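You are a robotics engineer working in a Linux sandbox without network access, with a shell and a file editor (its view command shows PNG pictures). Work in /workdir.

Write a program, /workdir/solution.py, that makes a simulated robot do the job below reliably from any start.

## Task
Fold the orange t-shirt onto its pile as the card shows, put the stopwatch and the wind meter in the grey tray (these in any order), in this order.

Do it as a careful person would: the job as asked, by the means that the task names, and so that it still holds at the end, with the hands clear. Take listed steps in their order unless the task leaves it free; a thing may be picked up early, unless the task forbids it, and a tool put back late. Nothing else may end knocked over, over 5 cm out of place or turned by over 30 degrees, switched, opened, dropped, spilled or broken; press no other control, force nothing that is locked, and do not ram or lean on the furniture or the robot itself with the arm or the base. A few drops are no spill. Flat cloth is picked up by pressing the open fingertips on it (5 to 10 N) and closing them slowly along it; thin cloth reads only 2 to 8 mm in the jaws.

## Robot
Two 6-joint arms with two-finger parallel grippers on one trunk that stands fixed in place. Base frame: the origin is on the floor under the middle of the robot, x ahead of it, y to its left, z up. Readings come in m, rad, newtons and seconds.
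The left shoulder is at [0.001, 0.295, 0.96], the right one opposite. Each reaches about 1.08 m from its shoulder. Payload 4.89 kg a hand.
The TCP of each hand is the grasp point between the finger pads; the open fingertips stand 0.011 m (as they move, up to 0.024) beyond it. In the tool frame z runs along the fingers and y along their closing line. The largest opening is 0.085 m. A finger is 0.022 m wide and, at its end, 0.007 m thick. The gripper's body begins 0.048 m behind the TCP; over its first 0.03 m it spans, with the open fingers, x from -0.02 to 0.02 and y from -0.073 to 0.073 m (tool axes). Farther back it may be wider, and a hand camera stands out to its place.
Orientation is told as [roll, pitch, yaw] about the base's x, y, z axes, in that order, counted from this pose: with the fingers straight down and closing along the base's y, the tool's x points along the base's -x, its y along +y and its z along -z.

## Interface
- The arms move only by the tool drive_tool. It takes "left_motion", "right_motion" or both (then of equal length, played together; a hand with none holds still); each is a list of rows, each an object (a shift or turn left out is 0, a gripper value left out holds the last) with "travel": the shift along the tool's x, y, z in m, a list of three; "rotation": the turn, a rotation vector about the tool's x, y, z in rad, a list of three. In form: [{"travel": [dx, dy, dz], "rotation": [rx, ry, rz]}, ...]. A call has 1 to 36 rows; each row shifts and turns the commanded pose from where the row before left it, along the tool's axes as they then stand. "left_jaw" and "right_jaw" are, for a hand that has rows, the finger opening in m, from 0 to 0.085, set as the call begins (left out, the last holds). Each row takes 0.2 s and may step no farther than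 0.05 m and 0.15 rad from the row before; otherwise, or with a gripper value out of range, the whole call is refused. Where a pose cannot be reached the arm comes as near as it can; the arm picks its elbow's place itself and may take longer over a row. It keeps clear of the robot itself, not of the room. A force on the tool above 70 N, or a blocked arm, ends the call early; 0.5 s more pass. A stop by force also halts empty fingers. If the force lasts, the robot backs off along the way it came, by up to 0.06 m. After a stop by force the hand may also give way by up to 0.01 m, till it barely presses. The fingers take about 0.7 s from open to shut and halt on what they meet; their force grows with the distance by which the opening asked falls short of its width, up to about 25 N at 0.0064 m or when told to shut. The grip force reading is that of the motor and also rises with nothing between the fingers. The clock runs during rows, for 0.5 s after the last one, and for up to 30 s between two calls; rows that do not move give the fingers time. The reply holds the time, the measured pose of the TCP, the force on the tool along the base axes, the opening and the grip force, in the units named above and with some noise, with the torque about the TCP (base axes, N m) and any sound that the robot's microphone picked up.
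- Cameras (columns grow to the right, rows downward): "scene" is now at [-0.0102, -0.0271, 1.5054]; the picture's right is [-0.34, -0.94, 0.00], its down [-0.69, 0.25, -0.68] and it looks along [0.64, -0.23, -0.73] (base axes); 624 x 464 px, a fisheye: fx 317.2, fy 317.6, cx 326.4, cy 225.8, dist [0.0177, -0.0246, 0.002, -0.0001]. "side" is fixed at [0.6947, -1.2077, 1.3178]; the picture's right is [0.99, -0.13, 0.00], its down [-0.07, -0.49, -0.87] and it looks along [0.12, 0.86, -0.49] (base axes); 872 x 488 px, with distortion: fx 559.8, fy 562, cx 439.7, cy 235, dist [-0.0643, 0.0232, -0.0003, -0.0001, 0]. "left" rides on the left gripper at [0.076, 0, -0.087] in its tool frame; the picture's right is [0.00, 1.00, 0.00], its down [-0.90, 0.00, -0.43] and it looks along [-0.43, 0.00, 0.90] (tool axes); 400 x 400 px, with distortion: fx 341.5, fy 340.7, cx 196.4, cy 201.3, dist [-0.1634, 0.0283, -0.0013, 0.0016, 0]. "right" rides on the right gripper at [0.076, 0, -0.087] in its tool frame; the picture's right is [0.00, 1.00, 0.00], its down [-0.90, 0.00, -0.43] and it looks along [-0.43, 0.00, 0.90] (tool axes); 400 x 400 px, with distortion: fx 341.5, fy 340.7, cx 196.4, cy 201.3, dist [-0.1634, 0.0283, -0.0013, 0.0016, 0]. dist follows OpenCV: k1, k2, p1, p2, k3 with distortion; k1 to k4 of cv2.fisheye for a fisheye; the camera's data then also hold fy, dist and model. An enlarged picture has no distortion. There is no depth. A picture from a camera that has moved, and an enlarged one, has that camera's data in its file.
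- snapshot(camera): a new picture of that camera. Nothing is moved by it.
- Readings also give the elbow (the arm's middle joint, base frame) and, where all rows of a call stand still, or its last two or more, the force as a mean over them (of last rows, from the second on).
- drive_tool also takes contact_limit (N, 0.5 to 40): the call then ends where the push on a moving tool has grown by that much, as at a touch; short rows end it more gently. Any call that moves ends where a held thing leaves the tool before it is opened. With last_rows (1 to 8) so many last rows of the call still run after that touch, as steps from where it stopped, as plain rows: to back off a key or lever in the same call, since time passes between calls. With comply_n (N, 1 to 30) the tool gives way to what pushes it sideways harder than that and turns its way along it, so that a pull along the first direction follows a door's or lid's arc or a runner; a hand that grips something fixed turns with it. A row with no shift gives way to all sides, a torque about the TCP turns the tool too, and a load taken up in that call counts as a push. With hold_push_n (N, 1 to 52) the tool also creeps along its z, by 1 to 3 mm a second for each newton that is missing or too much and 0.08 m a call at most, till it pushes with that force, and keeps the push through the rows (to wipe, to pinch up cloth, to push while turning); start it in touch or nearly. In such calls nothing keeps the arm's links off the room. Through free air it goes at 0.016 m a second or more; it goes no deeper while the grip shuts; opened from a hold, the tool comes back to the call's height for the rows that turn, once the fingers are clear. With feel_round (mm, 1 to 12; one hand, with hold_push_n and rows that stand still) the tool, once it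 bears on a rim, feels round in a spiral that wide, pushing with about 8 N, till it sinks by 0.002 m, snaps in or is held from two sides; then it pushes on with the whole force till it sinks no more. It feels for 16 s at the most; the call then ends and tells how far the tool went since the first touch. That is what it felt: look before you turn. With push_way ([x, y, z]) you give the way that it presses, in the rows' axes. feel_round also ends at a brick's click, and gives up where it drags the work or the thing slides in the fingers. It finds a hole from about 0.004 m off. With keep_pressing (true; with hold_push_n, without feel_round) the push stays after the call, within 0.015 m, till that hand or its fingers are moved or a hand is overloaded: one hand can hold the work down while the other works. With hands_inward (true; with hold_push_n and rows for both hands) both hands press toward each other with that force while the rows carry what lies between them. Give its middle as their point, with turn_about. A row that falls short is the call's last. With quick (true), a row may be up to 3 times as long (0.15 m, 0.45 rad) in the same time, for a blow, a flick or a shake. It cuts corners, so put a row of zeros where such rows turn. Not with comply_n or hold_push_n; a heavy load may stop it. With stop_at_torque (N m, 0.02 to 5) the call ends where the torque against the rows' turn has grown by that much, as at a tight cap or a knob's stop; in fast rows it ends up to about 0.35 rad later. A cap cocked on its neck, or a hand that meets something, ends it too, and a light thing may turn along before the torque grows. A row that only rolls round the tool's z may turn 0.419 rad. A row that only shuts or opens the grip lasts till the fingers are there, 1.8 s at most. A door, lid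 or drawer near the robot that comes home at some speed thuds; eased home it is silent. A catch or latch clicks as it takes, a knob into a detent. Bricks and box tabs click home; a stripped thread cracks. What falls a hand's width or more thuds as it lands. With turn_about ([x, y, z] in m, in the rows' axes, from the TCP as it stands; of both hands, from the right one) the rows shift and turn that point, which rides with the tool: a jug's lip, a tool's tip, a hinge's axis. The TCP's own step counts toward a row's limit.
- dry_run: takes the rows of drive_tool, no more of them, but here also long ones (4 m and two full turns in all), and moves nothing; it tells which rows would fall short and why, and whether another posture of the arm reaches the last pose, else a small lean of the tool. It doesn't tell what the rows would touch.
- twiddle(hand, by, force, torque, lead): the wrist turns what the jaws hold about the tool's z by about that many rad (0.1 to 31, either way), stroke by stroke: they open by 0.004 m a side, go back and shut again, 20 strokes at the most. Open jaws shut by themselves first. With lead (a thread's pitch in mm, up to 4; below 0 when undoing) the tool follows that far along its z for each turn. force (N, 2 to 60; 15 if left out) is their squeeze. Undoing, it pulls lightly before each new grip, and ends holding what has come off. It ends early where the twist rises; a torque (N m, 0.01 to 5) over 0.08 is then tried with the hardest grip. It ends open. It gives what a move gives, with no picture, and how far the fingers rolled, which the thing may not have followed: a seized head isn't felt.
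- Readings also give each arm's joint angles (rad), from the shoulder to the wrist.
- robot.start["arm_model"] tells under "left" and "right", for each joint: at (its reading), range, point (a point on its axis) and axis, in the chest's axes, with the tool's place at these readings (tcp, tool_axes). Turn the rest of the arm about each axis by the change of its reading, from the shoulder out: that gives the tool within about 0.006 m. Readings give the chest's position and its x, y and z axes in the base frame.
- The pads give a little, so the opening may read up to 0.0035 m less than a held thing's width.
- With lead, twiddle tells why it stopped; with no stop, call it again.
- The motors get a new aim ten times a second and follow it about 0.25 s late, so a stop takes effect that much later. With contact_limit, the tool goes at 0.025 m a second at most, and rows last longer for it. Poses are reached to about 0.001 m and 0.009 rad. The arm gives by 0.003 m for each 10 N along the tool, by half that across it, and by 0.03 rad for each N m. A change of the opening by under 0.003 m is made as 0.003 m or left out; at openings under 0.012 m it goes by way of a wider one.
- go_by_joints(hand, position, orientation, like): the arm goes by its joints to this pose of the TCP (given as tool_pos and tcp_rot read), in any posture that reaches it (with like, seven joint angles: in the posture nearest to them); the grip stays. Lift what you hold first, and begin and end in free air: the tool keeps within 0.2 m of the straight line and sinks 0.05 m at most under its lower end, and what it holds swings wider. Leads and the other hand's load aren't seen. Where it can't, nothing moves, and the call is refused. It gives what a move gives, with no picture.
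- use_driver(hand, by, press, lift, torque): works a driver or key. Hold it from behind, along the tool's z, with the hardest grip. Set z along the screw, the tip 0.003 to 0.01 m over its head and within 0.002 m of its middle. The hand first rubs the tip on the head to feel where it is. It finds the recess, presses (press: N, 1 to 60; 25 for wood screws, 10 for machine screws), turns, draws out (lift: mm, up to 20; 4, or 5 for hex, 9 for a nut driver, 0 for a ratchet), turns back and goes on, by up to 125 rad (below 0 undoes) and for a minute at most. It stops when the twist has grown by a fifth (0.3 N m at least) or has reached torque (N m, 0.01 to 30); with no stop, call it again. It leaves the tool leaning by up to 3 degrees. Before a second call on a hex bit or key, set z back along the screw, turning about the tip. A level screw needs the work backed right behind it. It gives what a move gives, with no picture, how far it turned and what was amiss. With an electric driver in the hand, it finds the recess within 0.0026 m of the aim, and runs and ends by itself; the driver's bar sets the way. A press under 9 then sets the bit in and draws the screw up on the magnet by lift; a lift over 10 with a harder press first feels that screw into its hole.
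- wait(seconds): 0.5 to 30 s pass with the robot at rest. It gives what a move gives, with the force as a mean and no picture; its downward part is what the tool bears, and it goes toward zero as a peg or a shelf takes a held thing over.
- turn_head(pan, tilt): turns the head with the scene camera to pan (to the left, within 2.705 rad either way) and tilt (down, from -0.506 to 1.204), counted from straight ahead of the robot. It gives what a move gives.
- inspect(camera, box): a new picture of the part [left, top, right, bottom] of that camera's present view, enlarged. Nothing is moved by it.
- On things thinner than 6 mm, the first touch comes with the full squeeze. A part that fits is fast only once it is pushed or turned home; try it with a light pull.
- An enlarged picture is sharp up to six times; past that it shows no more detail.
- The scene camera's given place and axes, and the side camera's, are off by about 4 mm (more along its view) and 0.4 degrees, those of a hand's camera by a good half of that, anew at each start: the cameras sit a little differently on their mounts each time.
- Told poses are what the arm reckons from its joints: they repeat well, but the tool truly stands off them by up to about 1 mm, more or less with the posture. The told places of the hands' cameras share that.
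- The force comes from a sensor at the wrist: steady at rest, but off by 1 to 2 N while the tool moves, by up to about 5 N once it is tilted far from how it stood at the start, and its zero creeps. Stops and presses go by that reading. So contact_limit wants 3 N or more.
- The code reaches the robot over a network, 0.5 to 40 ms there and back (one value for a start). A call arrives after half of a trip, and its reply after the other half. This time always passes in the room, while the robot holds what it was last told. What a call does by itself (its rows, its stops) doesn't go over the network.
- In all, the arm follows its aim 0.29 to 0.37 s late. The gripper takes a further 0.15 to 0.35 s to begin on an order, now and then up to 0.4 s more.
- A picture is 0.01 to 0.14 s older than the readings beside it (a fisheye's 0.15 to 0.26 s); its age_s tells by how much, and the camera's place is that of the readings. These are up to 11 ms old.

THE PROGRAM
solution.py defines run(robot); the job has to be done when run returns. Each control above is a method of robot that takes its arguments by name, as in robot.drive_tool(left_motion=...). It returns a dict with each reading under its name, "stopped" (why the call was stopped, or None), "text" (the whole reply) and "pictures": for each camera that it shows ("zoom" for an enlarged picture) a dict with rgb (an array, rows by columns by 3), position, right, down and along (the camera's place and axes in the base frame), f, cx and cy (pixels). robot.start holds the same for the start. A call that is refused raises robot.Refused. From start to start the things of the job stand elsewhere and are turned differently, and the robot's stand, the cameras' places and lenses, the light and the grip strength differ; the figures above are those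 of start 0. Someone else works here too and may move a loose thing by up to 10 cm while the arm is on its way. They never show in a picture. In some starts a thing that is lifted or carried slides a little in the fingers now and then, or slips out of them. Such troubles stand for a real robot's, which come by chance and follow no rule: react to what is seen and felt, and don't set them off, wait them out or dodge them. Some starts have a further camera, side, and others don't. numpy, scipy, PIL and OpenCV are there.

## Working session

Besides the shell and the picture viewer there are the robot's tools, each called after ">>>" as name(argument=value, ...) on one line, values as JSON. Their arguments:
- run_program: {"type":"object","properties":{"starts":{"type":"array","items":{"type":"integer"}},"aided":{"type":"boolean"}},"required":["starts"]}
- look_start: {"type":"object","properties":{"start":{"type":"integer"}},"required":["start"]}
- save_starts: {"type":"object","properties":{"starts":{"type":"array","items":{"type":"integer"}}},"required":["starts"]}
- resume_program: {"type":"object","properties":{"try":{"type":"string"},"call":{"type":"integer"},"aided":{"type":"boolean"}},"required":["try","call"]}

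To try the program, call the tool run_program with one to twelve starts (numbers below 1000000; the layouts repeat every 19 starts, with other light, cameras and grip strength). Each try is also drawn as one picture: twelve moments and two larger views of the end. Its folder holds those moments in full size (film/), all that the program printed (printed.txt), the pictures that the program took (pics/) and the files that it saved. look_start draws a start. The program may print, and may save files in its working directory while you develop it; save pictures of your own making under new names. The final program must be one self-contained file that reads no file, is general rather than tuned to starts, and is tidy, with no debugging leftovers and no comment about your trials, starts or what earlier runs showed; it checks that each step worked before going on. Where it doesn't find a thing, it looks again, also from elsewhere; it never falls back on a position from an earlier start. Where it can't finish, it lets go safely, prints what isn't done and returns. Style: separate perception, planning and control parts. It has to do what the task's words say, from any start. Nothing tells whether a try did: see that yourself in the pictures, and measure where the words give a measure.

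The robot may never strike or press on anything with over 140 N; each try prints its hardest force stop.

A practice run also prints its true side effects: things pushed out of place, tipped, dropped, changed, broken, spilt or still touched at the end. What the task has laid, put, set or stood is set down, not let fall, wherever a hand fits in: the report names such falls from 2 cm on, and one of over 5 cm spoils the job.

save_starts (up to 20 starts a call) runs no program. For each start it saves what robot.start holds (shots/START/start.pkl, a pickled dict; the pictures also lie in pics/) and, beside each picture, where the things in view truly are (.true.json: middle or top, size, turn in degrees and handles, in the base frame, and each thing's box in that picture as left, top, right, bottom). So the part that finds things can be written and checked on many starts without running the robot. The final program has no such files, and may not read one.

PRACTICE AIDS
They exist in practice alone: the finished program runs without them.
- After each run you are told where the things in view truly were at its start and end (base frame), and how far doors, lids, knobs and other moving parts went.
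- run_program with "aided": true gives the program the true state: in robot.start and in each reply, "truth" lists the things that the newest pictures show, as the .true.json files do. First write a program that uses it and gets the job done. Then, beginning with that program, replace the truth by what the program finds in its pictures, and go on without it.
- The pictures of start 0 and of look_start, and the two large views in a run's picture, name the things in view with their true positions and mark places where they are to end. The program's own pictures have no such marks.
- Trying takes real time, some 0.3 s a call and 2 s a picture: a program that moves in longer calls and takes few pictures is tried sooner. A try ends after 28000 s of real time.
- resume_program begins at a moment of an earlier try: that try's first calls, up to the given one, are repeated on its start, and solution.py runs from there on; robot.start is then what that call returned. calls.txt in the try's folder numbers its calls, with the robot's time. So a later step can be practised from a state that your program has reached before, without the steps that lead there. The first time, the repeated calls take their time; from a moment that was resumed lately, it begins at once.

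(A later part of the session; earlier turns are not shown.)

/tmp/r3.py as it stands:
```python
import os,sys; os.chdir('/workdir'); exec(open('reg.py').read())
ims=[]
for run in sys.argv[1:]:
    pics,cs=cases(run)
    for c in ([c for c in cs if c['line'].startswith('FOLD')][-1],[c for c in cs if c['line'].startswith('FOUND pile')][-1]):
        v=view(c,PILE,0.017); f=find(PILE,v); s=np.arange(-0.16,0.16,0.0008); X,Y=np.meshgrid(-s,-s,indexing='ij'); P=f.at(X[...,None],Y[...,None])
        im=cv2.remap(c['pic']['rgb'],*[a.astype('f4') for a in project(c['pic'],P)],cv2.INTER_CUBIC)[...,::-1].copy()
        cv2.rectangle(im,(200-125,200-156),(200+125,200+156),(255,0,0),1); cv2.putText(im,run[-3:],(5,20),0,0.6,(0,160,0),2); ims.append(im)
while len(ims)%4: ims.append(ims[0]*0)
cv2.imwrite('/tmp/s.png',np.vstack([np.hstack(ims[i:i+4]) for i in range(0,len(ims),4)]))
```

```bash
cd /workdir && cat src/d_ctrl.py; cat /tmp/r4.py; cat mk.sh
```

```text
# --------------------------------------------------------------------------
# Control
# --------------------------------------------------------------------------

STILL_ROW = {"travel": [0, 0, 0], "rotation": [0, 0, 0]}
MOST_ROWS = 36
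SHUT = 0.0
USUAL_TABLE = 0.74               # the table's height until it has been touched


class Hands:
    """Moves the two arms and keeps their latest readings."""

    def __init__(self, robot):
        self.robot = robot
        self.readings = robot.start
        chest = np.array(robot.start["chest position"])
        self.arms = {h: Arm(robot.start["arm_model"][h], chest) for h in HANDS}
        self.rests = {h: rest_pose(self.arms[h]) for h in HANDS}
        self.jaws = dict.fromkeys(HANDS, WIDE_OPEN)
        self.table = USUAL_TABLE

    def pose(self, hand):
        axes = Rotation.from_euler("xyz", self.readings[hand + "_tcp_rot"]).as_matrix() @ TOOL_DOWN
        return np.array(self.readings[hand + "_tool_pos"], float), axes

    def opening(self, hand):
        return self.readings[hand + "_opening"]

    def tip(self, hand):
        p, axes = self.pose(hand)
        return p + tip_length(self.opening(hand)) * axes[:, 2]

    def holds(self, hand):
        return self.jaws[hand] == SHUT and self.opening(hand) > 0.0015

    def drive(self, rows, jaws, **options):
        """One call of drive_tool; gives the reason why it was stopped, if it was."""
        self.jaws.update(jaws)
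        options.update({h + "_motion": rows[h] for h in rows})
        options.update({h + "_jaw": float(jaws[h]) for h in jaws})
        self.readings = self.robot.drive_tool(**options)
        return self.readings.get("stopped")

    def set_jaws(self, jaws, rows=1, **options):
        self.drive({h: [STILL_ROW] * rows for h in jaws}, jaws, **options)

    def lost_grip(self, hands):
        """Whether any fingers that were told to shut are empty, once they have had time to close."""
        shut = [h for h in hands if self.jaws[h] == SHUT]
        if shut:
            self.drive({h: [STILL_ROW] for h in shut}, {})
        return not all(map(self.holds, shut))

    def follow(self, keys, step=0.04, turn=0.13, jaws=(), rest=0, **options):
        """Pass through the poses `keys` of each hand; tells whether no touch and no lost grip stopped the way."""
        last = {h: self.pose(h) for h in keys}
        poses = {h: way + way[-1:] * rest for h, way in subdivide(last, keys, step, turn).items()}
        while all(poses.values()):
            rows = {h: [{"travel": (axes.T @ (q - p)).tolist(),
                         "rotation": Rotation.from_matrix(axes.T @ next_axes).as_rotvec().tolist()}
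                        for (p, axes), (q, next_axes) in zip([last[h]] + way, way[:MOST_ROWS])] for h, way in poses.items()}
            stopped = self.drive(rows, dict(jaws), **options)
            if stopped:
                alarm = re.search(r"row (\d+).*left the tool", stopped)
                if not alarm or self.lost_grip(keys):
                    return False
                last = {h: self.pose(h) for h in keys}
                poses = subdivide(last, {h: way[int(alarm[1]):] for h, way in poses.items()}, step, turn)
            else:
                last = {h: way[:MOST_ROWS][-1] for h, way in poses.items()}
                poses = {h: way[MOST_ROWS:] for h, way in poses.items()}
        return True

    def feel(self, hand, pose):
        """Go toward `pose` till something is touched; tells whether it was. A jolt can pass for a touch, so it is done twice."""
        for attempt in range(4):
            before = self.pose(hand)[0]
            if self.follow({hand: [pose]}, 0.005, contact_limit=7 if attempt else 5):
                return False
            if attempt and np.linalg.norm(self.pose(hand)[0] - before) < 0.002:
                break
        return True

    def rise(self, hands, height):
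        self.follow({h: [shifted(self.pose(h), height * UP)] for h in hands})

    def travel(self, goals, jaws=(), holding=()):
        """Bring hands to `goals`, well above the table; an idle hand goes to rest."""
        goals = {h: goals.get(h, self.rests[h]) for h in HANDS if h not in holding}
        for _ in range(2):
            now = {h: self.pose(h) for h in HANDS}
            ways = (free_ways(self.arms, now, goals, self.rests, self.table + 0.13)
                    or free_ways(self.arms, now, goals, self.rests, self.table + 0.06))
            if ways is None:
                raise Trouble("the arms are in each other's way")
            if not self.follow(ways, 0.049, 0.145, {**dict.fromkeys(ways, WIDE_OPEN), **dict(jaws)}, rest=1):
                raise Trouble("an arm was stopped on its way")
            if all(np.linalg.norm(self.pose(h)[0] - goals[h][0]) < 0.03 for h in goals):
                return
        raise Trouble("an arm did not get where it was sent")

    def rest(self):
        self.travel({})

    def touch_table(self, hand, spot):
        """Measure the table's height with the open fingertips."""
        pose = standing(spot, grip_frame(unit(flat(spot - self.arms[hand].base))), WIDE_OPEN)
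        self.travel({hand: shifted(pose, 0.05 * UP)})
        if not self.feel(hand, shifted(pose, -0.05 * UP)):
            raise Trouble("the table is not where it seemed to be")
        self.table = self.tip(hand)[2]
        self.rise([hand], 0.04)

    def pinch(self, aims, opening, thickness, holding=()):
        """Press the open fingertips on cloth of this thickness at each (point, axes) and close them along it."""
        poses = {h: standing(point + thickness * UP, axes, opening) for h, (point, axes) in aims.items()}
        self.travel({h: shifted(poses[h], 0.015 * UP) for h in poses}, dict.fromkeys(poses, opening), holding)
        self.follow({h: [poses[h]] for h in poses})
        self.set_jaws(dict.fromkeys(poses, SHUT), 2, hold_push_n=6)
        for force in (8, 10, None):
            least = thickness - 0.0007 if force else thickness / 2      # a thinner pinch has missed a layer
            missed = [h for h in poses if not least < self.opening(h) < thickness + 0.007]
            if not missed:
                return
            self.set_jaws(dict.fromkeys(missed, opening))
            if force:
                self.follow({h: [poses[h]] for h in missed})
                self.set_jaws(dict.fromkeys(missed, opening), 4, hold_push_n=force)
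                self.set_jaws(dict.fromkeys(missed, SHUT), 2, hold_push_n=force)
        raise Trouble("the cloth does not come up between the fingers")

    def pinch_both(self, plan, opening, thickness):
        """The two pinches that begin a plan: at once, or the first hand leaning aside for the second."""
        first, second = plan.first, other(plan.first)
        aims = {h: (plan.tips[h][0], plan.axes[h][int(h == second)]) for h in HANDS}
        if gap(*(self.arms[h].solve(*tip_pose(*aims[h])) for h in HANDS)) > ARM_GAP - 0.004:
            self.pinch(aims, opening, thickness)
            return
        self.pinch({first: aims[first]}, opening, thickness)
        self.follow({first: [standing(plan.tips[first][1] + (thickness + 0.005) * UP, plan.axes[first][1], SHUT)]})
        self.pinch({second: aims[second]}, opening, thickness, [first])

    def lay_cloth(self, plan, stages, release):
        """Take the pinched cloth through a plan, in stages of (last key, step, rows of rest), and slip out of it."""
        begin = 2
        for end, step, rest in stages:
            if not self.follow(plan.poses(begin, end), step, rest=rest) or not all(map(self.holds, HANDS)):
                raise Trouble("the shirt slipped from a hand or caught on something")
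            begin = end
        self.set_jaws(dict.fromkeys(HANDS, release))
        self.follow(plan.poses(begin), 0.025)

    def slide(self, hand, plan):
        """Press on a thing with the open fingertips and take it along the plan's way."""
        opening, force = 0.08, 24
        poses = [standing(*key, opening) for key in zip(plan.tips[hand], plan.axes[hand])]
        self.travel({hand: shifted(poses[0], 0.02 * UP)}, {hand: opening})
        self.follow({hand: poses[:1]}, 0.01)
        self.set_jaws({hand: opening}, 5, hold_push_n=force)
        sunk = (self.pose(hand)[0] - poses[0][0]) * UP
        if abs(sunk[2]) < 0.015:
            self.follow({hand: [shifted(pose, sunk) for pose in poses[1:]]}, 0.02, 0.09, hold_push_n=force)
        self.follow({hand: [shifted(self.pose(hand), 0.06 * UP)]}, jaws={hand: WIDE_OPEN})

    def pat(self, hand, plan):
        """Press the open fingertips lightly on the cloth at each key of the plan."""
        opening = 0.06
        poses = [standing(*key, opening) for key in zip(plan.tips[hand], plan.axes[hand])]
        self.travel({hand: shifted(poses[0], 0.06 * UP)}, {hand: opening})
        for pose in poses:
            self.follow({hand: [shifted(pose, height * UP) for height in (0.06, 0.035)]})
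            self.feel(hand, pose)
            self.follow({hand: [shifted(pose, 0.06 * UP)]}, 0.02)

    def push(self, hand, plan):
        """Come down behind a thing, push it along the plan's way and draw back."""
        poses = plan.poses(0, None, WIDE_OPEN)[hand]
        self.travel({hand: shifted(poses[0], 0.07 * UP)})
        if not self.feel(hand, poses[1]) and self.follow({hand: poses[2:-2]}, 0.02, 0.07, contact_limit=15):
            self.follow({hand: poses[-2:]})
        else:
            self.rise([hand], 0.09)

    def take(self, hand, pose, width, opening):
        """Come down along the fingers to `pose`, or as far as can be, and grip; tells whether this width is held."""
        self.follow({hand: [shifted(pose, -0.03 * pose[1][:, 2])]}, jaws={hand: opening})
        if self.feel(hand, pose):
            self.rise([hand], 0.005)
        self.set_jaws({hand: SHUT}, 2)
        if self.holds(hand) and abs(self.opening(hand) - width) < 0.008:
            return True
        self.release(hand, opening)
        return False

    def convey(self, hand, way):
        """Take what is held along a way, in short calls so that it keeps its height; tells whether it is still held."""
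        return all(self.follow({hand: way[k:k + 7]}, 0.03, rest=1) for k in range(0, len(way), 7)) and self.holds(hand)

    def lower(self, hand, pose, early):
        """Bring what is held over `pose` and lower it till it touches; tells whether it did, within `early` of that height."""
        self.follow({hand: [shifted(pose, (self.pose(hand)[0] - pose[0]) * UP)]}, rest=1)
        return self.feel(hand, shifted(pose, -0.012 * UP)) and self.holds(hand) and self.pose(hand)[0][2] < pose[0][2] + early

    def release(self, hand, opening):
        """Open the fingers and draw them out along themselves."""
        self.set_jaws({hand: opening})
        p, axes = self.pose(hand)
        self.follow({hand: [(p - 0.06 * axes[:, 2], axes)]}, 0.03)

    def let_go(self):
        """Lower whatever is held onto the table, open the fingers and lift them clear."""
        held = list(filter(self.holds, HANDS))
        if held:
            height = min(self.tip(h)[2] for h in held) - self.table - 0.004
            self.follow({h: [shifted(self.pose(h), -height * UP)] for h in held}, 0.02, contact_limit=5)
            self.set_jaws({h: min(self.opening(h) + 0.02, WIDE_OPEN) for h in held})
            self.rise(held, 0.08)


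class Eyes:
    """Aims the cameras, keeps a map of the table and searches it."""

    LOOKS = {SHIRT: (0.6, 0.4, 0.002), PILE: (0.4, 0.22, 0.0015), TRAY: (0.35, 0.15, 0.001),
             STOPWATCH: (0.3, 0.15, 0.001), WIND_METER: (0.3, 0.15, 0.001)}      # height, half the side, cell

    def __init__(self, hands):
        self.hands, self.arms = hands, hands.arms
        self.map = None
        self.mounts = collections.defaultdict(lambda: np.zeros(2))      # each camera's error, once it has been measured

    def snapshot(self, camera):
        picture = dict(self.hands.robot.snapshot(camera=camera)["pictures"][camera])
        picture["position"] = picture["position"] + self.mounts[camera] @ [picture["right"], picture["down"]]
        picture["arms"] = np.vstack([self.arms[h].spheres(*self.hands.pose(h), self.hands.opening(h)) for h in HANDS])
        return picture

    def survey(self):
        """Draw a new map of the table from the head's camera, with the hands out of its way."""
        self.hands.rest()
        self.map = TopView([0.55, 0, self.hands.table + 0.005], 1.35, 0.005, [])
        for pan in (-0.8, 0.8, 0):
            self.hands.robot.turn_head(pan=pan, tilt=0.8)
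            self.map.add(self.snapshot("scene"))

    def picture_of(self, point, height, hand=None, yaws=None):
        """A picture from a hand's camera, taken from straight above `point` if it can be."""
        views = {h: view_pose(arm, arm.solve(*self.hands.pose(h)), point, height, yaws) for h, arm in self.arms.items()}
        hand = hand or min(HANDS, key=lambda h: views[h][0] + 0.1 * strain(self.arms[h], [point], 0.7))
        self.hands.travel({hand: views[hand][1]})
        picture = self.snapshot(hand)
        self.map.add(picture)
        return picture

    def view_of(self, name, point, picture, raised=0.0):
        """What a picture shows round `point`, at the height of the named thing's top."""
        return TopView([*point[:2], self.hands.table + SIZES[name][2] + raised], *self.LOOKS[name][1:], [picture])

    def look(self, name, point, hand=None, along=None, raised=0.0, higher=0.0):
        """A close view of a thing at `point`; with `along`, the picture's rows run that way."""
        top = np.array([*point[:2], self.hands.table + SIZES[name][2]])
        yaws = None if along is None else heading(along) + np.radians([-100, -90, -80, 80, 90, 100])
        return self.view_of(name, point, self.picture_of(top, self.LOOKS[name][0] + higher, hand, yaws), raised)

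    def calibrate(self, hand, things):
        """Measure how a hand's camera sits on its mount, by looking at a near thing from opposite sides."""
        base, other_base = self.arms[hand].base, self.arms[other(hand)].base
        names = [name for name, frame in things.items() if distance(frame.origin, other_base) > 0.55]      # clear of the other arm
        for name in sorted(names, key=lambda name: distance(things[name].origin, base)):
            top = things[name].at(0, 0, SIZES[name][2])
            pictures = [self.picture_of(top, 0.45, hand, heading(top - base) + side * np.radians([70, 80, 90])) for side in (1, -1)]
            frames = [find(name, self.view_of(name, top, picture)) for picture in pictures]
            if all(frames) and distance(frames[0].origin, frames[1].origin) < 0.028:
                self.mounts[hand] += mount_error(pictures, [frame.origin for frame in frames])
                return

    def measure(self, name, frame, hand=None, raised=0.0):
        """The measures of the folded shirt or of the pile, from higher up if a close look cuts it off."""
        for higher in (0.0, 0.1):
            view = self.look(name, frame.origin, hand, frame.ahead if name == SHIRT else None, raised, higher)
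            measures = measure_fold(view, frame.angle)
            if measures:
                return measures
        raise Trouble(f"the {name} is not where it was laid")

    def reach(self):
        """How far each cell of the map lies from the nearer shoulder."""
        return np.min([distance(self.map.points, arm.base) for arm in self.arms.values()], 0)

    def explore(self, near):
        """Look with a hand at the nearest patch by the table that the map does not show; tells whether there was one."""
        view = self.map
        table = view.hull(view.morph(view.bare() | view.colour(SHIRT), cv2.MORPH_CLOSE, 0.025))
        hidden = (view.space(~view.seen) > 0.03) & view.morph(table, cv2.MORPH_DILATE, 0.2)
        spots = view.points[hidden & (np.abs(self.reach() - 0.68) < 0.3) & (view.points[..., 0] > 0.1)]
        if len(spots):
            self.picture_of(spots[distance(spots, near).argmin()], 0.55)
        return len(spots) > 0

    def likely_places(self, name, guess):
        """Where to look for a thing: at `guess`, then wherever a map hints at it."""
        if guess:
            yield guess.origin
            self.survey()
            self.picture_of(guess.origin, 0.55)
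        ruled_out = self.reach() > 1.2
        for _ in range(8):
            place = glimpse(name, self.map.without(ruled_out))
            if place is not None:
                yield place
                ruled_out |= distance(self.map.points, place) < half_span(name)
            elif not self.explore(guess.origin if guess else self.map.centre):
                return

    def locate(self, name, guess, hand=None, raised=0.0):
        """The frame of the thing named, on the table's top, from a close look that has it near its middle."""
        along = guess.ahead if guess and name == SHIRT else None
        for place in self.likely_places(name, guess):
            higher = 0.0
            for _ in range(4):
                view = self.look(name, place, hand, along, raised, higher)
                frame = find(name, view)
                if frame and distance(frame.origin, place) < 0.05:
                    return Frame([*frame.origin[:2], self.hands.table], frame.angle)
                hint = frame.origin if frame else glimpse(name, view)
                if hint is not None and distance(hint, place) > 0.015:
                    place = hint
                elif higher:
                    break
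                else:
                    higher = 0.08
        raise Trouble(f"the {name} is not to be found")
import os,sys; os.chdir('/workdir'); exec(open('reg.py').read())
def prof(v,ang,xs):
    for patch in v.folded_cloth(0.3):
        o=v.outline(patch); b=fit_box(o,ang)
        if not b: return None
        x,y=b[0].local(o).T; x=x-b[1]/2
        return [(round(1000*y[(abs(x-a)<0.008)].max()),round(1000*y[(abs(x-a)<0.008)].min())) for a in xs]
for run in sys.argv[1:]:
    if not os.path.exists(run+'/pics.pkl'): continue
    pics,cs=cases(run); F=[c for c in cs if c['line'].startswith('FOLD')]; P=[c for c in cs if c['line'].startswith('FOUND pile')]
    if len(F)<3: continue
    lay=[l for l in open(run+'/log.txt') if l.startswith('LAYOUT')][0]; D=int(run.split('start')[1])%19 in(8,11,13)
    ang=np.radians(float(re.findall(r'(-?\d+)\]',F[0]['line'])[0])+45*D)
    s=prof(view(F[0],SHIRT,0.002),ang,(-0.45,-0.35,-0.26,-0.18,-0.10,-0.05))
    v=view(P[-1],PILE,0.010); f=find(PILE,v); p=f and prof(v,f.angle,(-0.225,-0.18,-0.14,-0.10,-0.07,-0.05))
    print(run[5:].ljust(13),'D' if D else 'N',lay.split('] ')[1].split()[0].rjust(2),'strip',s and [a-b for a,b in s],'packet',p and [a-b for a,b in p],p and p[4],flush=True)
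cd /workdir; cat src/a_geom.py src/b_see.py src/c_plan.py src/d_ctrl.py src/e_job.py > final.py
if [ "$1" = final ]; then cp final.py solution.py; else cat final.py src/z_dev.py $1 > solution.py; fi
```

```bash
cd /workdir && cat src/a_geom.py src/b_see.py; ls; ls -d tries/* runs/* 2>/dev/null | tail -30
```

```text
import collections
import copy
import itertools
import re

import cv2
import numpy as np
from scipy.optimize import least_squares
from scipy.spatial.transform import Rotation

HANDS = ("left", "right")
UP = np.array([0.0, 0.0, 1.0])
TOOL_DOWN = np.diag([-1.0, 1.0, -1.0])
TIP = 0.024                      # shut fingertips beyond the TCP
FINGER_WIDTH = 0.022
FINGER_THICKNESS = 0.007
WIDE_OPEN = 0.085
CAMERA_PLACE = np.array([0.076, 0.0, -0.087])

SHIRT, PILE, TRAY, STOPWATCH, WIND_METER = "t-shirt", "pile", "tray", "stopwatch", "wind meter"
SIZES = {SHIRT: (0.49, 0.365, 0.003), PILE: (0.244, 0.215, 0.041), TRAY: (0.14, 0.14, 0.025),
         STOPWATCH: (0.055, 0.055, 0.018), WIND_METER: (0.10, 0.04, 0.019)}     # length, width, height
SLEEVES = (0.18, 0.55)           # the band from one sleeve's end to the other's
TRAY_WALL, TRAY_FLOOR = 0.005, 0.004


class Trouble(Exception):
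    """A step did not work and trying again did not help."""


# --------------------------------------------------------------------------
# Geometry and the arms' model
# --------------------------------------------------------------------------

def other(hand):
    return HANDS[hand == "left"]


def dot(a, b):
    return (a * b).sum(-1)


def unit(a):
    a = np.asarray(a, float)
    return a / np.linalg.norm(a, axis=-1, keepdims=True)


def flat(a):
    return np.asarray(a, float) * [1, 1, 0]


def distance(a, b):
    """The level distance between points."""
    return np.linalg.norm(flat(a - b), axis=-1)


def left_of(a):
    return a[..., [1, 0, 2]] * [-1, 1, 0]


def heading(a):
    return np.arctan2(a[..., 1], a[..., 0])


def direction(angle):
    angle = np.asarray(angle, float)
    return np.stack([np.cos(angle), np.sin(angle), 0 * angle], -1)


def wrap(angle):
    return (angle + np.pi) % (2 * np.pi) - np.pi


class Frame:
    """A level frame on the table: a point and a direction ahead."""

    def __init__(self, origin, angle):
        self.origin, self.angle = np.array(origin, float), float(angle)
        self.ahead = direction(self.angle)
        self.left = left_of(self.ahead)

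    def at(self, ahead, left=0.0, up=0.0):
        return self.origin + ahead * self.ahead + left * self.left + up * UP

    def local(self, points):
        offset = np.asarray(points) - self.origin
        return np.stack([offset @ self.ahead, offset @ self.left], -1)

    def moved(self, ahead=0.0, left=0.0, turn=0.0):
        return Frame(self.at(ahead, left), self.angle + turn)

    def toward(self, goal, share):
        return Frame(self.origin + share * flat(goal.origin - self.origin),
                     self.angle + share * wrap(goal.angle - self.angle))

    def facing(self, angle, step):
        """The frame turned by whole steps so that it points most nearly along `angle`."""
        return self.moved(turn=step * np.round(wrap(angle - self.angle) / step))

    def grid(self, length, width, count=7):
        """Points that cover a rectangle about the origin."""
        steps = np.linspace(-0.5, 0.5, count)
        return self.at(length * steps[:, None, None], width * steps[:, None]).reshape(-1, 3)

    def outside(self, points, length, width):
        """How far points lie outside a rectangle about the origin."""
        return np.linalg.norm(np.maximum(np.abs(self.local(points)) - [length / 2, width / 2], 0), axis=-1)


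def footprints(points, things, margin):
    """Whether points lie within `margin` of any of the things, given as frames by their names."""
    near = np.zeros(np.shape(points)[:-1], bool)
    for name, frame in things.items():
        near |= frame.outside(points, *SIZES[name][:2]) <= margin
        if name == SHIRT:
            near |= frame.moved((SIZES[SHIRT][0] - SLEEVES[0]) / 2).outside(points, *SLEEVES) <= margin
    return near


def grip_frame(line, lean=0.0, pitch=0.0, flip=1):
    """Tool axes for fingers that close across the level `line`.

    `pitch` tips the fingers along the line, `lean` to its left; `flip` turns
    the hand by half a turn about them.
    """
    lean = np.asarray(lean, float)[..., None]
    pitch = np.asarray(pitch, float)[..., None]
    side = left_of(line)
    y = (side * np.cos(lean) + UP * np.sin(lean)) * flip
    z = (side * np.sin(lean) - UP * np.cos(lean)) * np.cos(pitch) + line * np.sin(pitch)
    y = np.broadcast_to(y, z.shape)
    return np.stack([np.cross(y, z), y, z], -1)


def tip_length(opening):
    """How far the fingertips stand beyond the TCP at this opening."""
    return 0.0245 - 0.0135 * (opening / WIDE_OPEN) ** 2.2


def tip_pose(tip, axes, opening=0.0):
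    """The pose that puts the point between the fingertips at `tip`."""
    return tip - tip_length(opening) * axes[:, 2], axes


def standing(point, axes, opening):
    """The pose whose lowest fingertip is level with `point`, the fingers on either side of it."""
    return tip_pose(point + tip_sag(axes, opening) * UP, axes, opening)


def shifted(pose, shift):
    return pose[0] + shift, pose[1]


def tip_sag(axes, opening):
    """How far the lowest fingertip corner lies under the point between the tips."""
    return abs(axes[2, 0]) * FINGER_WIDTH / 2 + abs(axes[2, 1]) * (opening / 2 + FINGER_THICKNESS)


class Arm:
    """Closed-form model of one arm (elbow up), with its links as capsules."""

    RADII = np.array([0.06, 0.062, 0.045, 0.045, 0.045, 0.045, 0.028, 0.022, 0.014])

    def __init__(self, model, chest):
        points, axes = np.array(model["point"]), np.array(model["axis"])
        normal = axes[1]
        self.base = points[0] + chest
        self.sign = -np.sign(axes[0][2])
        self.upper = np.linalg.norm(np.cross(points[3] - points[1], normal))
        self.fore = np.linalg.norm(np.cross(points[4] - points[3], normal))
        self.wrist_offset = (points[5] - points[0]) @ normal
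        self.upper_offset = (points[1] - points[0]) @ normal
        self.wrist = abs((points[6] - points[5]) @ axes[5])
        self.tool = abs((np.array(model["tcp"]) - points[5]) @ axes[6])
        self.roll_limit = min(np.abs(model["range"][6]).min(), np.pi) - 0.12

    def solve(self, p, axes):
        """Spare reach outward and inward, the two last joint angles and the links at the given poses."""
        p = np.broadcast_to(p, axes.shape[:-1])
        x, y, z = axes[..., 0], axes[..., 1], axes[..., 2]
        centre = p - self.tool * z
        out = centre - self.base
        radius = np.hypot(out[..., 0], out[..., 1])
        ahead = direction(heading(out) - np.arcsin(np.clip(self.wrist_offset / radius, -1, 1)))
        side = left_of(ahead)
        link = unit(np.cross(z, side))
        wrist2 = centre - self.wrist * link
        wrist1 = wrist2 - self.wrist_offset * side
        far, high = dot(wrist1 - self.base, ahead), (wrist1 - self.base)[..., 2]
        span = np.hypot(far, high)
        bend = np.arccos(np.clip((span**2 - self.upper**2 - self.fore**2) / (2 * self.upper * self.fore), -1, 1))
        rise = np.arctan2(far, high) - np.arctan2(self.fore * np.sin(bend), self.upper + self.fore * np.cos(bend))
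        elbow = self.base + self.upper * (np.sin(rise)[..., None] * ahead + np.cos(rise)[..., None] * UP)
        shift = self.upper_offset * side
        links = [(self.base + shift, elbow + shift), (elbow + 1.1 * shift, elbow), (elbow, wrist1),
                 (wrist1 - 0.02 * np.sign(self.wrist_offset) * side, wrist2), (wrist2 - 0.02 * link, centre),
                 (centre - 0.02 * z, p - 0.125 * z), (p - 0.075 * z - 0.035 * y, p - 0.075 * z + 0.035 * y),
                 (p - 0.11 * z, p - 0.095 * z + 0.078 * x), (p - 0.07 * z, p)]
        return {"reach": self.upper + self.fore - span,
                "room": span - 0.18,
                "swing": np.arcsin(np.clip(dot(z, side), -1, 1)),
                "roll": np.arctan2(-dot(y, link), -dot(x, link)),
                "links": np.stack([np.stack(ends, -2) for ends in links], -3)}

    def spheres(self, p, axes, opening):
        """Rows of centre and radius that enclose the arm and its fingers."""
        fingers = [[p + axes @ [0, side * (opening / 2 + out), z] for out, z in ((0.016, -0.06), (0.006, tip_length(opening) - 0.005))]
                   for side in (-1, 1)]
        links = np.concatenate([self.solve(p, axes)["links"][:-2], fingers, [[self.base, self.base - 0.17 * UP]]])
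        centres = links[:, :1] + (links[:, 1:] - links[:, :1]) * np.linspace(0, 1, 9)[:, None]
        radii = np.r_[self.RADII[:5] + 0.012, self.RADII[5:7], 0.014, 0.014, 0.075]
        return np.column_stack([centres.reshape(-1, 3), radii.repeat(9)])


def gap(state_a, state_b):
    """The least distance between the two arms."""
    a, b = state_a["links"], state_b["links"]
    along = np.linspace(0, 1, 7)[:, None]
    points = (a[..., :1, :] + (a[..., 1:, :] - a[..., :1, :]) * along)[..., :, None, :, :]
    start = b[..., None, :, :1, :]
    axis = b[..., None, :, 1:, :] - start
    foot = np.clip(dot(points - start, axis) / dot(axis, axis), 0, 1)[..., None]
    apart = np.linalg.norm(points - start - foot * axis, axis=-1).min(-1)
    return (apart - Arm.RADII[:, None] - Arm.RADII).min((-1, -2))


def lowest(state):
    """The height of the arm's lowest part, the fingers apart."""
    return (state["links"][..., :-1, :, 2].min(-1) - Arm.RADII[:-1]).min(-1)


# --------------------------------------------------------------------------
# Perception
# --------------------------------------------------------------------------

def project(picture, points):
    """The pixels at which a picture shows points of the base frame."""
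    offset = points - np.asarray(picture["position"])
    depth = np.maximum(offset @ np.asarray(picture["along"]), 1e-3)
    x, y = offset @ np.asarray(picture["right"]) / depth, offset @ np.asarray(picture["down"]) / depth
    k = picture.get("dist")
    if k is not None and picture.get("model") == "fisheye":
        radius = np.hypot(x, y) + 1e-9
        angle = np.arctan(radius)
        scale = angle * np.polyval([*k[3::-1], 1], angle**2) / radius
        x, y = x * scale, y * scale
    elif k is not None:
        square = np.minimum(x * x + y * y, 1.5)
        scale = 1 + k[0] * square + k[1] * square**2 + k[4] * square**3
        x, y = (x * scale + 2 * k[2] * x * y + k[3] * (square + 2 * x * x),
                y * scale + k[2] * (square + 2 * y * y) + 2 * k[3] * x * y)
    return picture["f"] * x + picture["cx"], picture.get("fy", picture["f"]) * y + picture["cy"]


class TopView:
    """A map of the level plane through `centre`, drawn from pictures; the table's white is 1."""

    def __init__(self, centre, half, cell, pictures):
        steps = np.arange(-half, half, cell)
        x, y = np.meshgrid(centre[0] - steps, centre[1] - steps, indexing="ij")
        self.points, self.cell = np.stack([x, y, np.full_like(x, centre[2])], -1), cell
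        self.centre = np.array(centre, float)
        self.rgb, self.sharpness = np.zeros(self.points.shape, "f4"), np.zeros(x.shape)
        for picture in pictures:
            self.add(picture)

    @property
    def seen(self):
        return self.sharpness > 0

    def add(self, picture):
        """Draw in what a picture shows better than the earlier ones, leaving out what the arms hide."""
        rgb, eye = picture["rgb"].astype("f4"), np.asarray(picture["position"])
        light = rgb.min(-1)
        white = np.maximum(np.median(rgb[light >= np.percentile(light, 80)], axis=0), 170)
        column, row = (a.astype("f4") for a in project(picture, self.points))
        rays = unit(self.points - eye)
        facing = rays @ np.asarray(picture["along"])
        shown = (facing > 0.55) & (column > 2) & (column < rgb.shape[1] - 3) & (row > 2) & (row < rgb.shape[0] - 3)
        for *centre, radius in picture["arms"]:
            shown &= rays @ (centre - eye) < np.sqrt(max(dot(centre - eye, centre - eye) - radius**2, 0))
        sharpness = shown * facing * rays[..., 2] / (self.centre[2] - eye[2])
        better = sharpness > self.sharpness
        self.rgb[better] = cv2.remap(rgb / white, column, row, cv2.INTER_LINEAR)[better]
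        self.sharpness[better] = sharpness[better]

    def without(self, mask):
        """A copy of the map that does not show the cells of `mask`."""
        view = copy.copy(self)
        view.rgb, view.sharpness = self.rgb * ~mask[..., None], self.sharpness * ~mask
        return view

    def space(self, mask):
        """How far each cell lies inside a mask."""
        return cv2.distanceTransform(np.pad(mask, 1).astype("u1"), cv2.DIST_L2, 5)[1:-1, 1:-1] * self.cell

    def depth(self, mask):
        """How far each cell lies inside a mask or, below 0, outside it."""
        return self.space(mask) - self.space(~mask)

    def largest(self, mask):
        return max(self.blobs(mask, 0.0, np.inf), key=np.sum, default=mask)

    def hull(self, mask):
        """The convex hull of a mask's largest patch."""
        corners = cv2.convexHull(cv2.findNonZero(self.largest(mask).astype("u1")))
        return cv2.fillConvexPoly(np.zeros(mask.shape, "u1"), corners, 1) > 0

    def before(self, mask):
        """The cells that lie between the robot and a mask's largest patch, with a margin."""
        ray, far = np.degrees(heading(self.points) + np.pi).astype(int), distance(self.points, 0)
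        patch, first = self.largest(mask), np.full(361, np.inf)
        np.minimum.at(first, ray[patch], far[patch])
        return self.morph(far < first[ray], cv2.MORPH_DILATE, 0.04)

    def cells(self, points):
        """The indices of the cells in which points lie."""
        index = np.round((self.points[0, 0] - points)[..., :2] / self.cell).astype(int)
        return tuple(np.moveaxis(index.clip(0, len(self.points) - 1), -1, 0))

    def morph(self, mask, how, size):
        kernel = cv2.getStructuringElement(cv2.MORPH_ELLIPSE, (round(size / self.cell) | 1,) * 2)
        return cv2.morphologyEx(mask.astype("u1"), how, kernel) > 0

    def blobs(self, mask, least, most):
        """The patches of a mask, holes filled, whose area lies between the bounds; the most central first."""
        patches = []
        for contour in cv2.findContours(mask.astype("u1"), cv2.RETR_EXTERNAL, cv2.CHAIN_APPROX_NONE)[0]:
            if least < cv2.contourArea(contour) * self.cell**2 < most:
                patches.append(cv2.drawContours(np.zeros(mask.shape, "u1"), [contour], 0, 1, -1) > 0)
        return sorted(patches, key=lambda patch: distance(self.middle(patch), self.centre))

    def middle(self, patch):
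        return self.points[patch].mean(0)

    def outline(self, patch):
        """The points of a patch's border, but for those where the view ends."""
        inner, seen = (self.morph(mask, cv2.MORPH_ERODE, size * self.cell) for mask, size in ((patch, 3), (self.seen, 7)))
        return self.points[patch & ~inner & seen]

    def colour(self, name):
        """Where the map has the colour of the thing named."""
        red, green, blue = np.moveaxis(self.rgb, -1, 0)
        if name == STOPWATCH:
            return (green - blue > 0.27 * green + 0.04) & (green - blue > 0.68 * (red - blue)) & (green < 1.15 * red)
        if name == WIND_METER:
            return (green - red > 0.15 * green + 0.03) & (green - blue > 0.1 * green)
        orange = (red - blue > 0.2 * (red + green + blue)) & (red > 0.25) & (green < 0.78 * red) & (green - blue > 0.08 * red)
        return self.morph(orange, cv2.MORPH_OPEN, 3 * self.cell)

    def folded_cloth(self, most):
        """The patches of folded shirts, with the print filled in even where it reaches an edge."""
        return [whole for patch in self.blobs(self.colour(SHIRT), 0.022, most)
                for whole in self.blobs(self.morph(patch, cv2.MORPH_CLOSE, 0.045), 0.033, most)]

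    def small_things(self):
        """Where the stopwatch and the wind meter are, with a margin."""
        mask = self.morph(self.colour(STOPWATCH) | self.colour(WIND_METER), cv2.MORPH_CLOSE, 0.03)
        return self.morph(mask, cv2.MORPH_DILATE, 0.01)

    def bare(self):
        """Where the map shows nothing but the table's white, in light or shade."""
        return (self.rgb.min(-1) > 0.72) & (np.ptp(self.rgb, axis=-1) < 0.16)


def fit_box(outline, angle):
    """The middle, length and width of a folded shape that points about along `angle`; None if an edge is not in view."""
    def misfit(trial):
        local = Frame(outline[0], trial).local(outline)
        edges = np.percentile(local, [4, 96], axis=0)
        return np.minimum(np.abs(local[:, None] - edges).min((1, 2)), 0.012).mean()

    frame = Frame(outline[0], min(angle + np.radians(np.arange(-25, 25, 0.25)), key=misfit))
    local = frame.local(outline)
    low, high = np.percentile(local, [4, 96], axis=0)
    x, y = (local - (low + high) / 2).T
    sides, ends = np.abs(x) < 0.4 * (high - low)[0], np.abs(y) < 0.4 * (high - low)[1]
    edges = local[sides & (y < 0), 1], local[sides & (y > 0), 1], local[ends & (x < 0), 0], local[ends & (x > 0), 0]
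    if min(map(len, edges)) < 15:
        return None
    right, left, near, far = (np.percentile(edge, share) for edge, share in zip(edges, (50, 50, 15, 92)))
    return frame.moved((near + far) / 2, (left + right) / 2), far - near, left - right


def find_shirt(view):
    """The middle of the spread shirt, pointing to the collar; it is measured from the hem and the side seams."""
    for patch in view.blobs(view.colour(SHIRT), 0.14, 0.28):
        points, orange = view.points[view.seen][::23], patch[view.seen][::23]
        trials = [Frame(view.middle(patch), angle).moved(-0.024) for angle in np.radians(np.arange(0, 360, 3))]
        frame = max(trials, key=lambda trial: np.mean(footprints(points, {SHIRT: trial}, 0.0) == orange))
        for _ in range(2):
            x, y = frame.local(view.outline(patch)).T
            hem = np.median(x[(x < x.min() + 0.05) & (np.abs(y) < 0.14)])
            body = (x > hem + 0.03) & (x < hem + 0.24)
            sides = [body & (side * y > 0.1) for side in (-1, 1)]
            if min(side.sum() for side in sides) < 20:
                return None
            slope, offset = np.mean([np.polyfit(x[side] - hem, y[side], 1) for side in sides], 0)
            frame = frame.moved(hem, offset, np.arctan(slope))
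        return frame.moved(SIZES[SHIRT][0] / 2)


def find_pile(view):
    """The pile's middle, pointing to the collars: away from the print, which lies toward the fold."""
    for patch in view.folded_cloth(0.09):
        white = view.morph(patch, cv2.MORPH_ERODE, 0.02) & (view.rgb[..., 2] > 0.45)
        outline = view.outline(patch)
        if white.any() and len(outline) * view.cell > 0.55:
            box = fit_box(outline, heading(view.middle(patch) - view.middle(white)))
            return box and box[0]


def find_small(view, name):
    """The middle of the wind meter, pointing along it, or of the stopwatch, pointing to its buttons."""
    length, width, _ = SIZES[name]
    mask = view.morph(view.colour(name), cv2.MORPH_CLOSE, 0.024)
    for patch in view.blobs(mask, 0.35 * length * width, 2 * length * width):
        middle, sides, angle = cv2.minAreaRect(view.points[patch][:, :2].astype("f4"))
        if abs(max(sides) - length) > 0.025 or min(sides) > width + 0.025:
            continue
        frame = Frame([*middle, view.centre[2]], np.radians(angle + 90 * (sides[1] > sides[0])))
        if name == STOPWATCH:
            ring = np.abs(distance(view.points, frame.origin) - width / 2 - 0.003) < 0.003
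            buttons = ring & view.seen & (view.rgb.max(-1) < 0.33)
            if buttons.any():
                frame = Frame(frame.origin, heading(view.middle(buttons) - frame.origin))
        return frame


def find_tray(view):
    """The tray's middle, square with its walls: four dark bands between a light floor and the table."""
    nominal = SIZES[TRAY][0] / 2 - 0.006 + 2 * view.cell
    contents = view.small_things()
    light, shown = view.rgb.max(-1), view.seen & ~contents
    steps = np.arange(-int(0.115 / view.cell), int(0.115 / view.cell) + 1) * view.cell
    offsets = -np.stack(np.meshgrid(steps, steps, [0], indexing="ij"), -1)[:, :, 0]

    def mean_over(image, weights):
        return cv2.filter2D(image.astype("f4"), -1, (weights / weights.sum()).astype("f4"))

    def lightness(weights, power=1):
        return (mean_over(light**power * shown, weights) + 0.05 * 0.8**power) / (mean_over(shown, weights) + 0.05)

    middle = distance(offsets, 0) < 0.035
    floor = lightness(middle)
    grey = mean_over((np.ptp(view.rgb, axis=-1) < 0.14) & view.seen | contents, middle) > 0.9
    blemish = np.sqrt(np.maximum(lightness(middle, 2) - floor**2, 0)) + 0.1 * distance(view.points, view.centre)

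    def best_at(angle, half, band=3.5 * view.cell):
        contrasts = []
        for wall in angle + np.arange(4) * np.pi / 2:
            out, along = np.moveaxis(Frame([0, 0, 0], wall).local(offsets), -1, 0)
            outer, inner = (lightness(np.maximum(1 - 2 * np.abs((out - half) / band - side), 0) * (np.abs(along) < 0.055))
                            for side in (0.5, -0.5))
            contrasts.append(np.minimum(outer, floor + 0.1) - inner)
        score = grey * (0.7 * np.min(contrasts, 0) + 0.3 * np.mean(contrasts, 0) - 0.7 * blemish)
        return score.max(), angle, half, tuple(view.points.reshape(-1, 3)[score.argmax()])

    _, angle, _, _ = max(best_at(angle, nominal, 0.005 + 2.5 * view.cell) for angle in np.radians(np.arange(0, 90, 5)))
    _, _, half, _ = max(best_at(angle, half) for half in nominal + np.linspace(-0.003, 0.003, 5))
    score, angle, _, place = max(best_at(angle, half) for angle in angle + np.radians(np.arange(-4, 5)))
    if score > 0.17 - 24 * view.cell:
        return Frame(place, angle)


def find(name, view):
    """The frame of the thing named, or None where the map does not show it."""
    if name in (STOPWATCH, WIND_METER):
        return find_small(view, name)
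    return {SHIRT: find_shirt, PILE: find_pile, TRAY: find_tray}[name](view)


def glimpse(name, view):
    """Where the thing named may be, though the map shows it only roughly or in part."""
    if name == TRAY:
        frame = find_tray(view)
        return frame and frame.origin
    length, width, _ = SIZES[name]
    mask = view.colour(name) if name in (SHIRT, PILE) else view.morph(view.colour(name), cv2.MORPH_CLOSE, 0.024)
    for patch in view.blobs(mask, (0.5 if name == SHIRT else 0.33) * length * width, 1.8 * length * width):
        return view.middle(patch)


def measure_fold(view, angle):
    """The middle, length and width of the folded cloth in view, and how far any of it sticks out at the sides."""
    for patch in view.folded_cloth(0.3):
        outline = view.outline(patch)
        box = fit_box(outline, angle)
        if box:
            return *box, np.abs(box[0].local(outline)[:, 1]).max() - box[2] / 2


def mount_error(pictures, places):
    """How far a camera sits off its told place, to its right and down, from where two pictures show the same thing."""
    effects = []
    for picture, place in zip(pictures, places):
        sight, shifts = place - picture["position"], np.array([picture["right"], picture["down"]])
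        effects.append((shifts - np.outer(shifts[:, 2], sight / sight[2])).T)
    return np.linalg.lstsq(effects[0] - effects[1], places[1] - places[0], rcond=0.1)[0]


def place_in_hand(view, name, grip):
    """How far along the grip's line the middle of the thing in the fingers lies, from its end under the camera."""
    along, across = grip.local(view.points[view.morph(view.colour(name), cv2.MORPH_OPEN, 0.003)]).T
    offsets = along[np.abs(across) < 0.013] - SIZES[name][0] / 2
    offsets = offsets[np.abs(offsets) < 0.03]
    return offsets.max() if len(offsets) else 0.0


def tray_has_gone(view, tray):
    """Whether a partial view lacks a wall of the tray: a dark band with a lighter one outside it."""
    shown = view.seen & ~view.small_things()
    for wall in np.arange(4) * np.pi / 2:
        out, along = np.moveaxis(tray.moved(turn=wall).moved(SIZES[TRAY][0] / 2).local(view.points), -1, 0)
        outer, inner = (view.rgb[shown & (np.abs(along) < 0.06) & (np.abs(out - place) < 0.006)].max(-1)
                        for place in (0.008, -0.009))
        if min(len(outer), len(inner)) * view.cell**2 > 2e-4 and np.percentile(outer, 75) < np.percentile(inner, 25) + 0.2:
            return True
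    return False
__pycache__
dump.py
ed.py
exp
final.py
kin.py
lay.py
lib.py
lib2.py
lib3.py
mk.sh
mock.py
mock2.py
mock3.py
mock4.py
old
per.py
pics
rect.py
reg
reg.py
rep.sh
runs
search.py
sheet.py
shots
solution.py
src
start0
t.py
t2.py
tp.py
runs/035_start122
runs/035_start125
runs/035_start127
runs/035_start141
runs/035_start46
runs/036_start117
runs/036_start119
runs/036_start122
runs/036_start125
runs/036_start127
runs/036_start144
runs/036_start146
runs/036_start160
runs/036_start163
runs/036_start165
runs/036_start29
runs/036_start44
runs/037_start163
runs/038_start127
runs/038_start146
runs/038_start163
runs/038_start179
runs/038_start184
runs/038_start201
runs/038_start207
runs/038_start209
runs/038_start213
runs/038_start218
runs/038_start224
runs/038_start29
```

```bash
cd /workdir && export OMP_NUM_THREADS=1 OPENBLAS_NUM_THREADS=1; python3 /tmp/r4.py runs/038_*; python3 /tmp/r3.py runs/038_*; nproc
```

```text
038_start127  D -1 strip [197, 195, 196, 193, 194, 189] packet [201, 209, 220, 229, 235, 236] (122, -113)
038_start146  D -1 strip [202, 199, 198, 195, 193, 190] packet [200, 206, 214, 222, 227, 225] (118, -109)
038_start163  D -1 strip [203, 199, 199, 196, 194, 189] packet [202, 205, 212, 217, 219, 217] (111, -108)
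038_start179  D -1 strip [199, 195, 196, 192, 191, 187] packet [196, 199, 207, 216, 221, 222] (113, -108)
038_start184  D -1 strip [198, 196, 196, 193, 190, 182] packet [202, 212, 221, 227, 234, 232] (118, -116)
038_start201  D -1 strip [192, 192, 194, 192, 192, 191] packet [196, 206, 214, 222, 227, 228] (110, -117)
038_start207  N  1 strip [198, 197, 197, 195, 193, 191] packet [204, 207, 214, 220, 226, 225] (118, -108)
038_start209  N -1 strip [190, 190, 191, 186, 183, 182] packet [187, 195, 202, 210, 211, 207] (107, -104)
038_start213  N -1 strip [200, 198, 194, 188, 184, 180] packet [193, 198, 206, 211, 213, 210] (108, -105)
038_start218  N -1 strip [186, 187, 188, 184, 180, 181] packet [190, 205, 209, 208, 211, 214] (106, -105)
038_start224  N -1 strip [206, 197, 194, 188, 182, 184] packet [198, 213, 216, 225, 225, 225] (116, -109)
038_start29   N -1 strip [191, 193, 191, 182, 176, 176] packet [191, 198, 202, 206, 212, 213] (106, -106)
1
```

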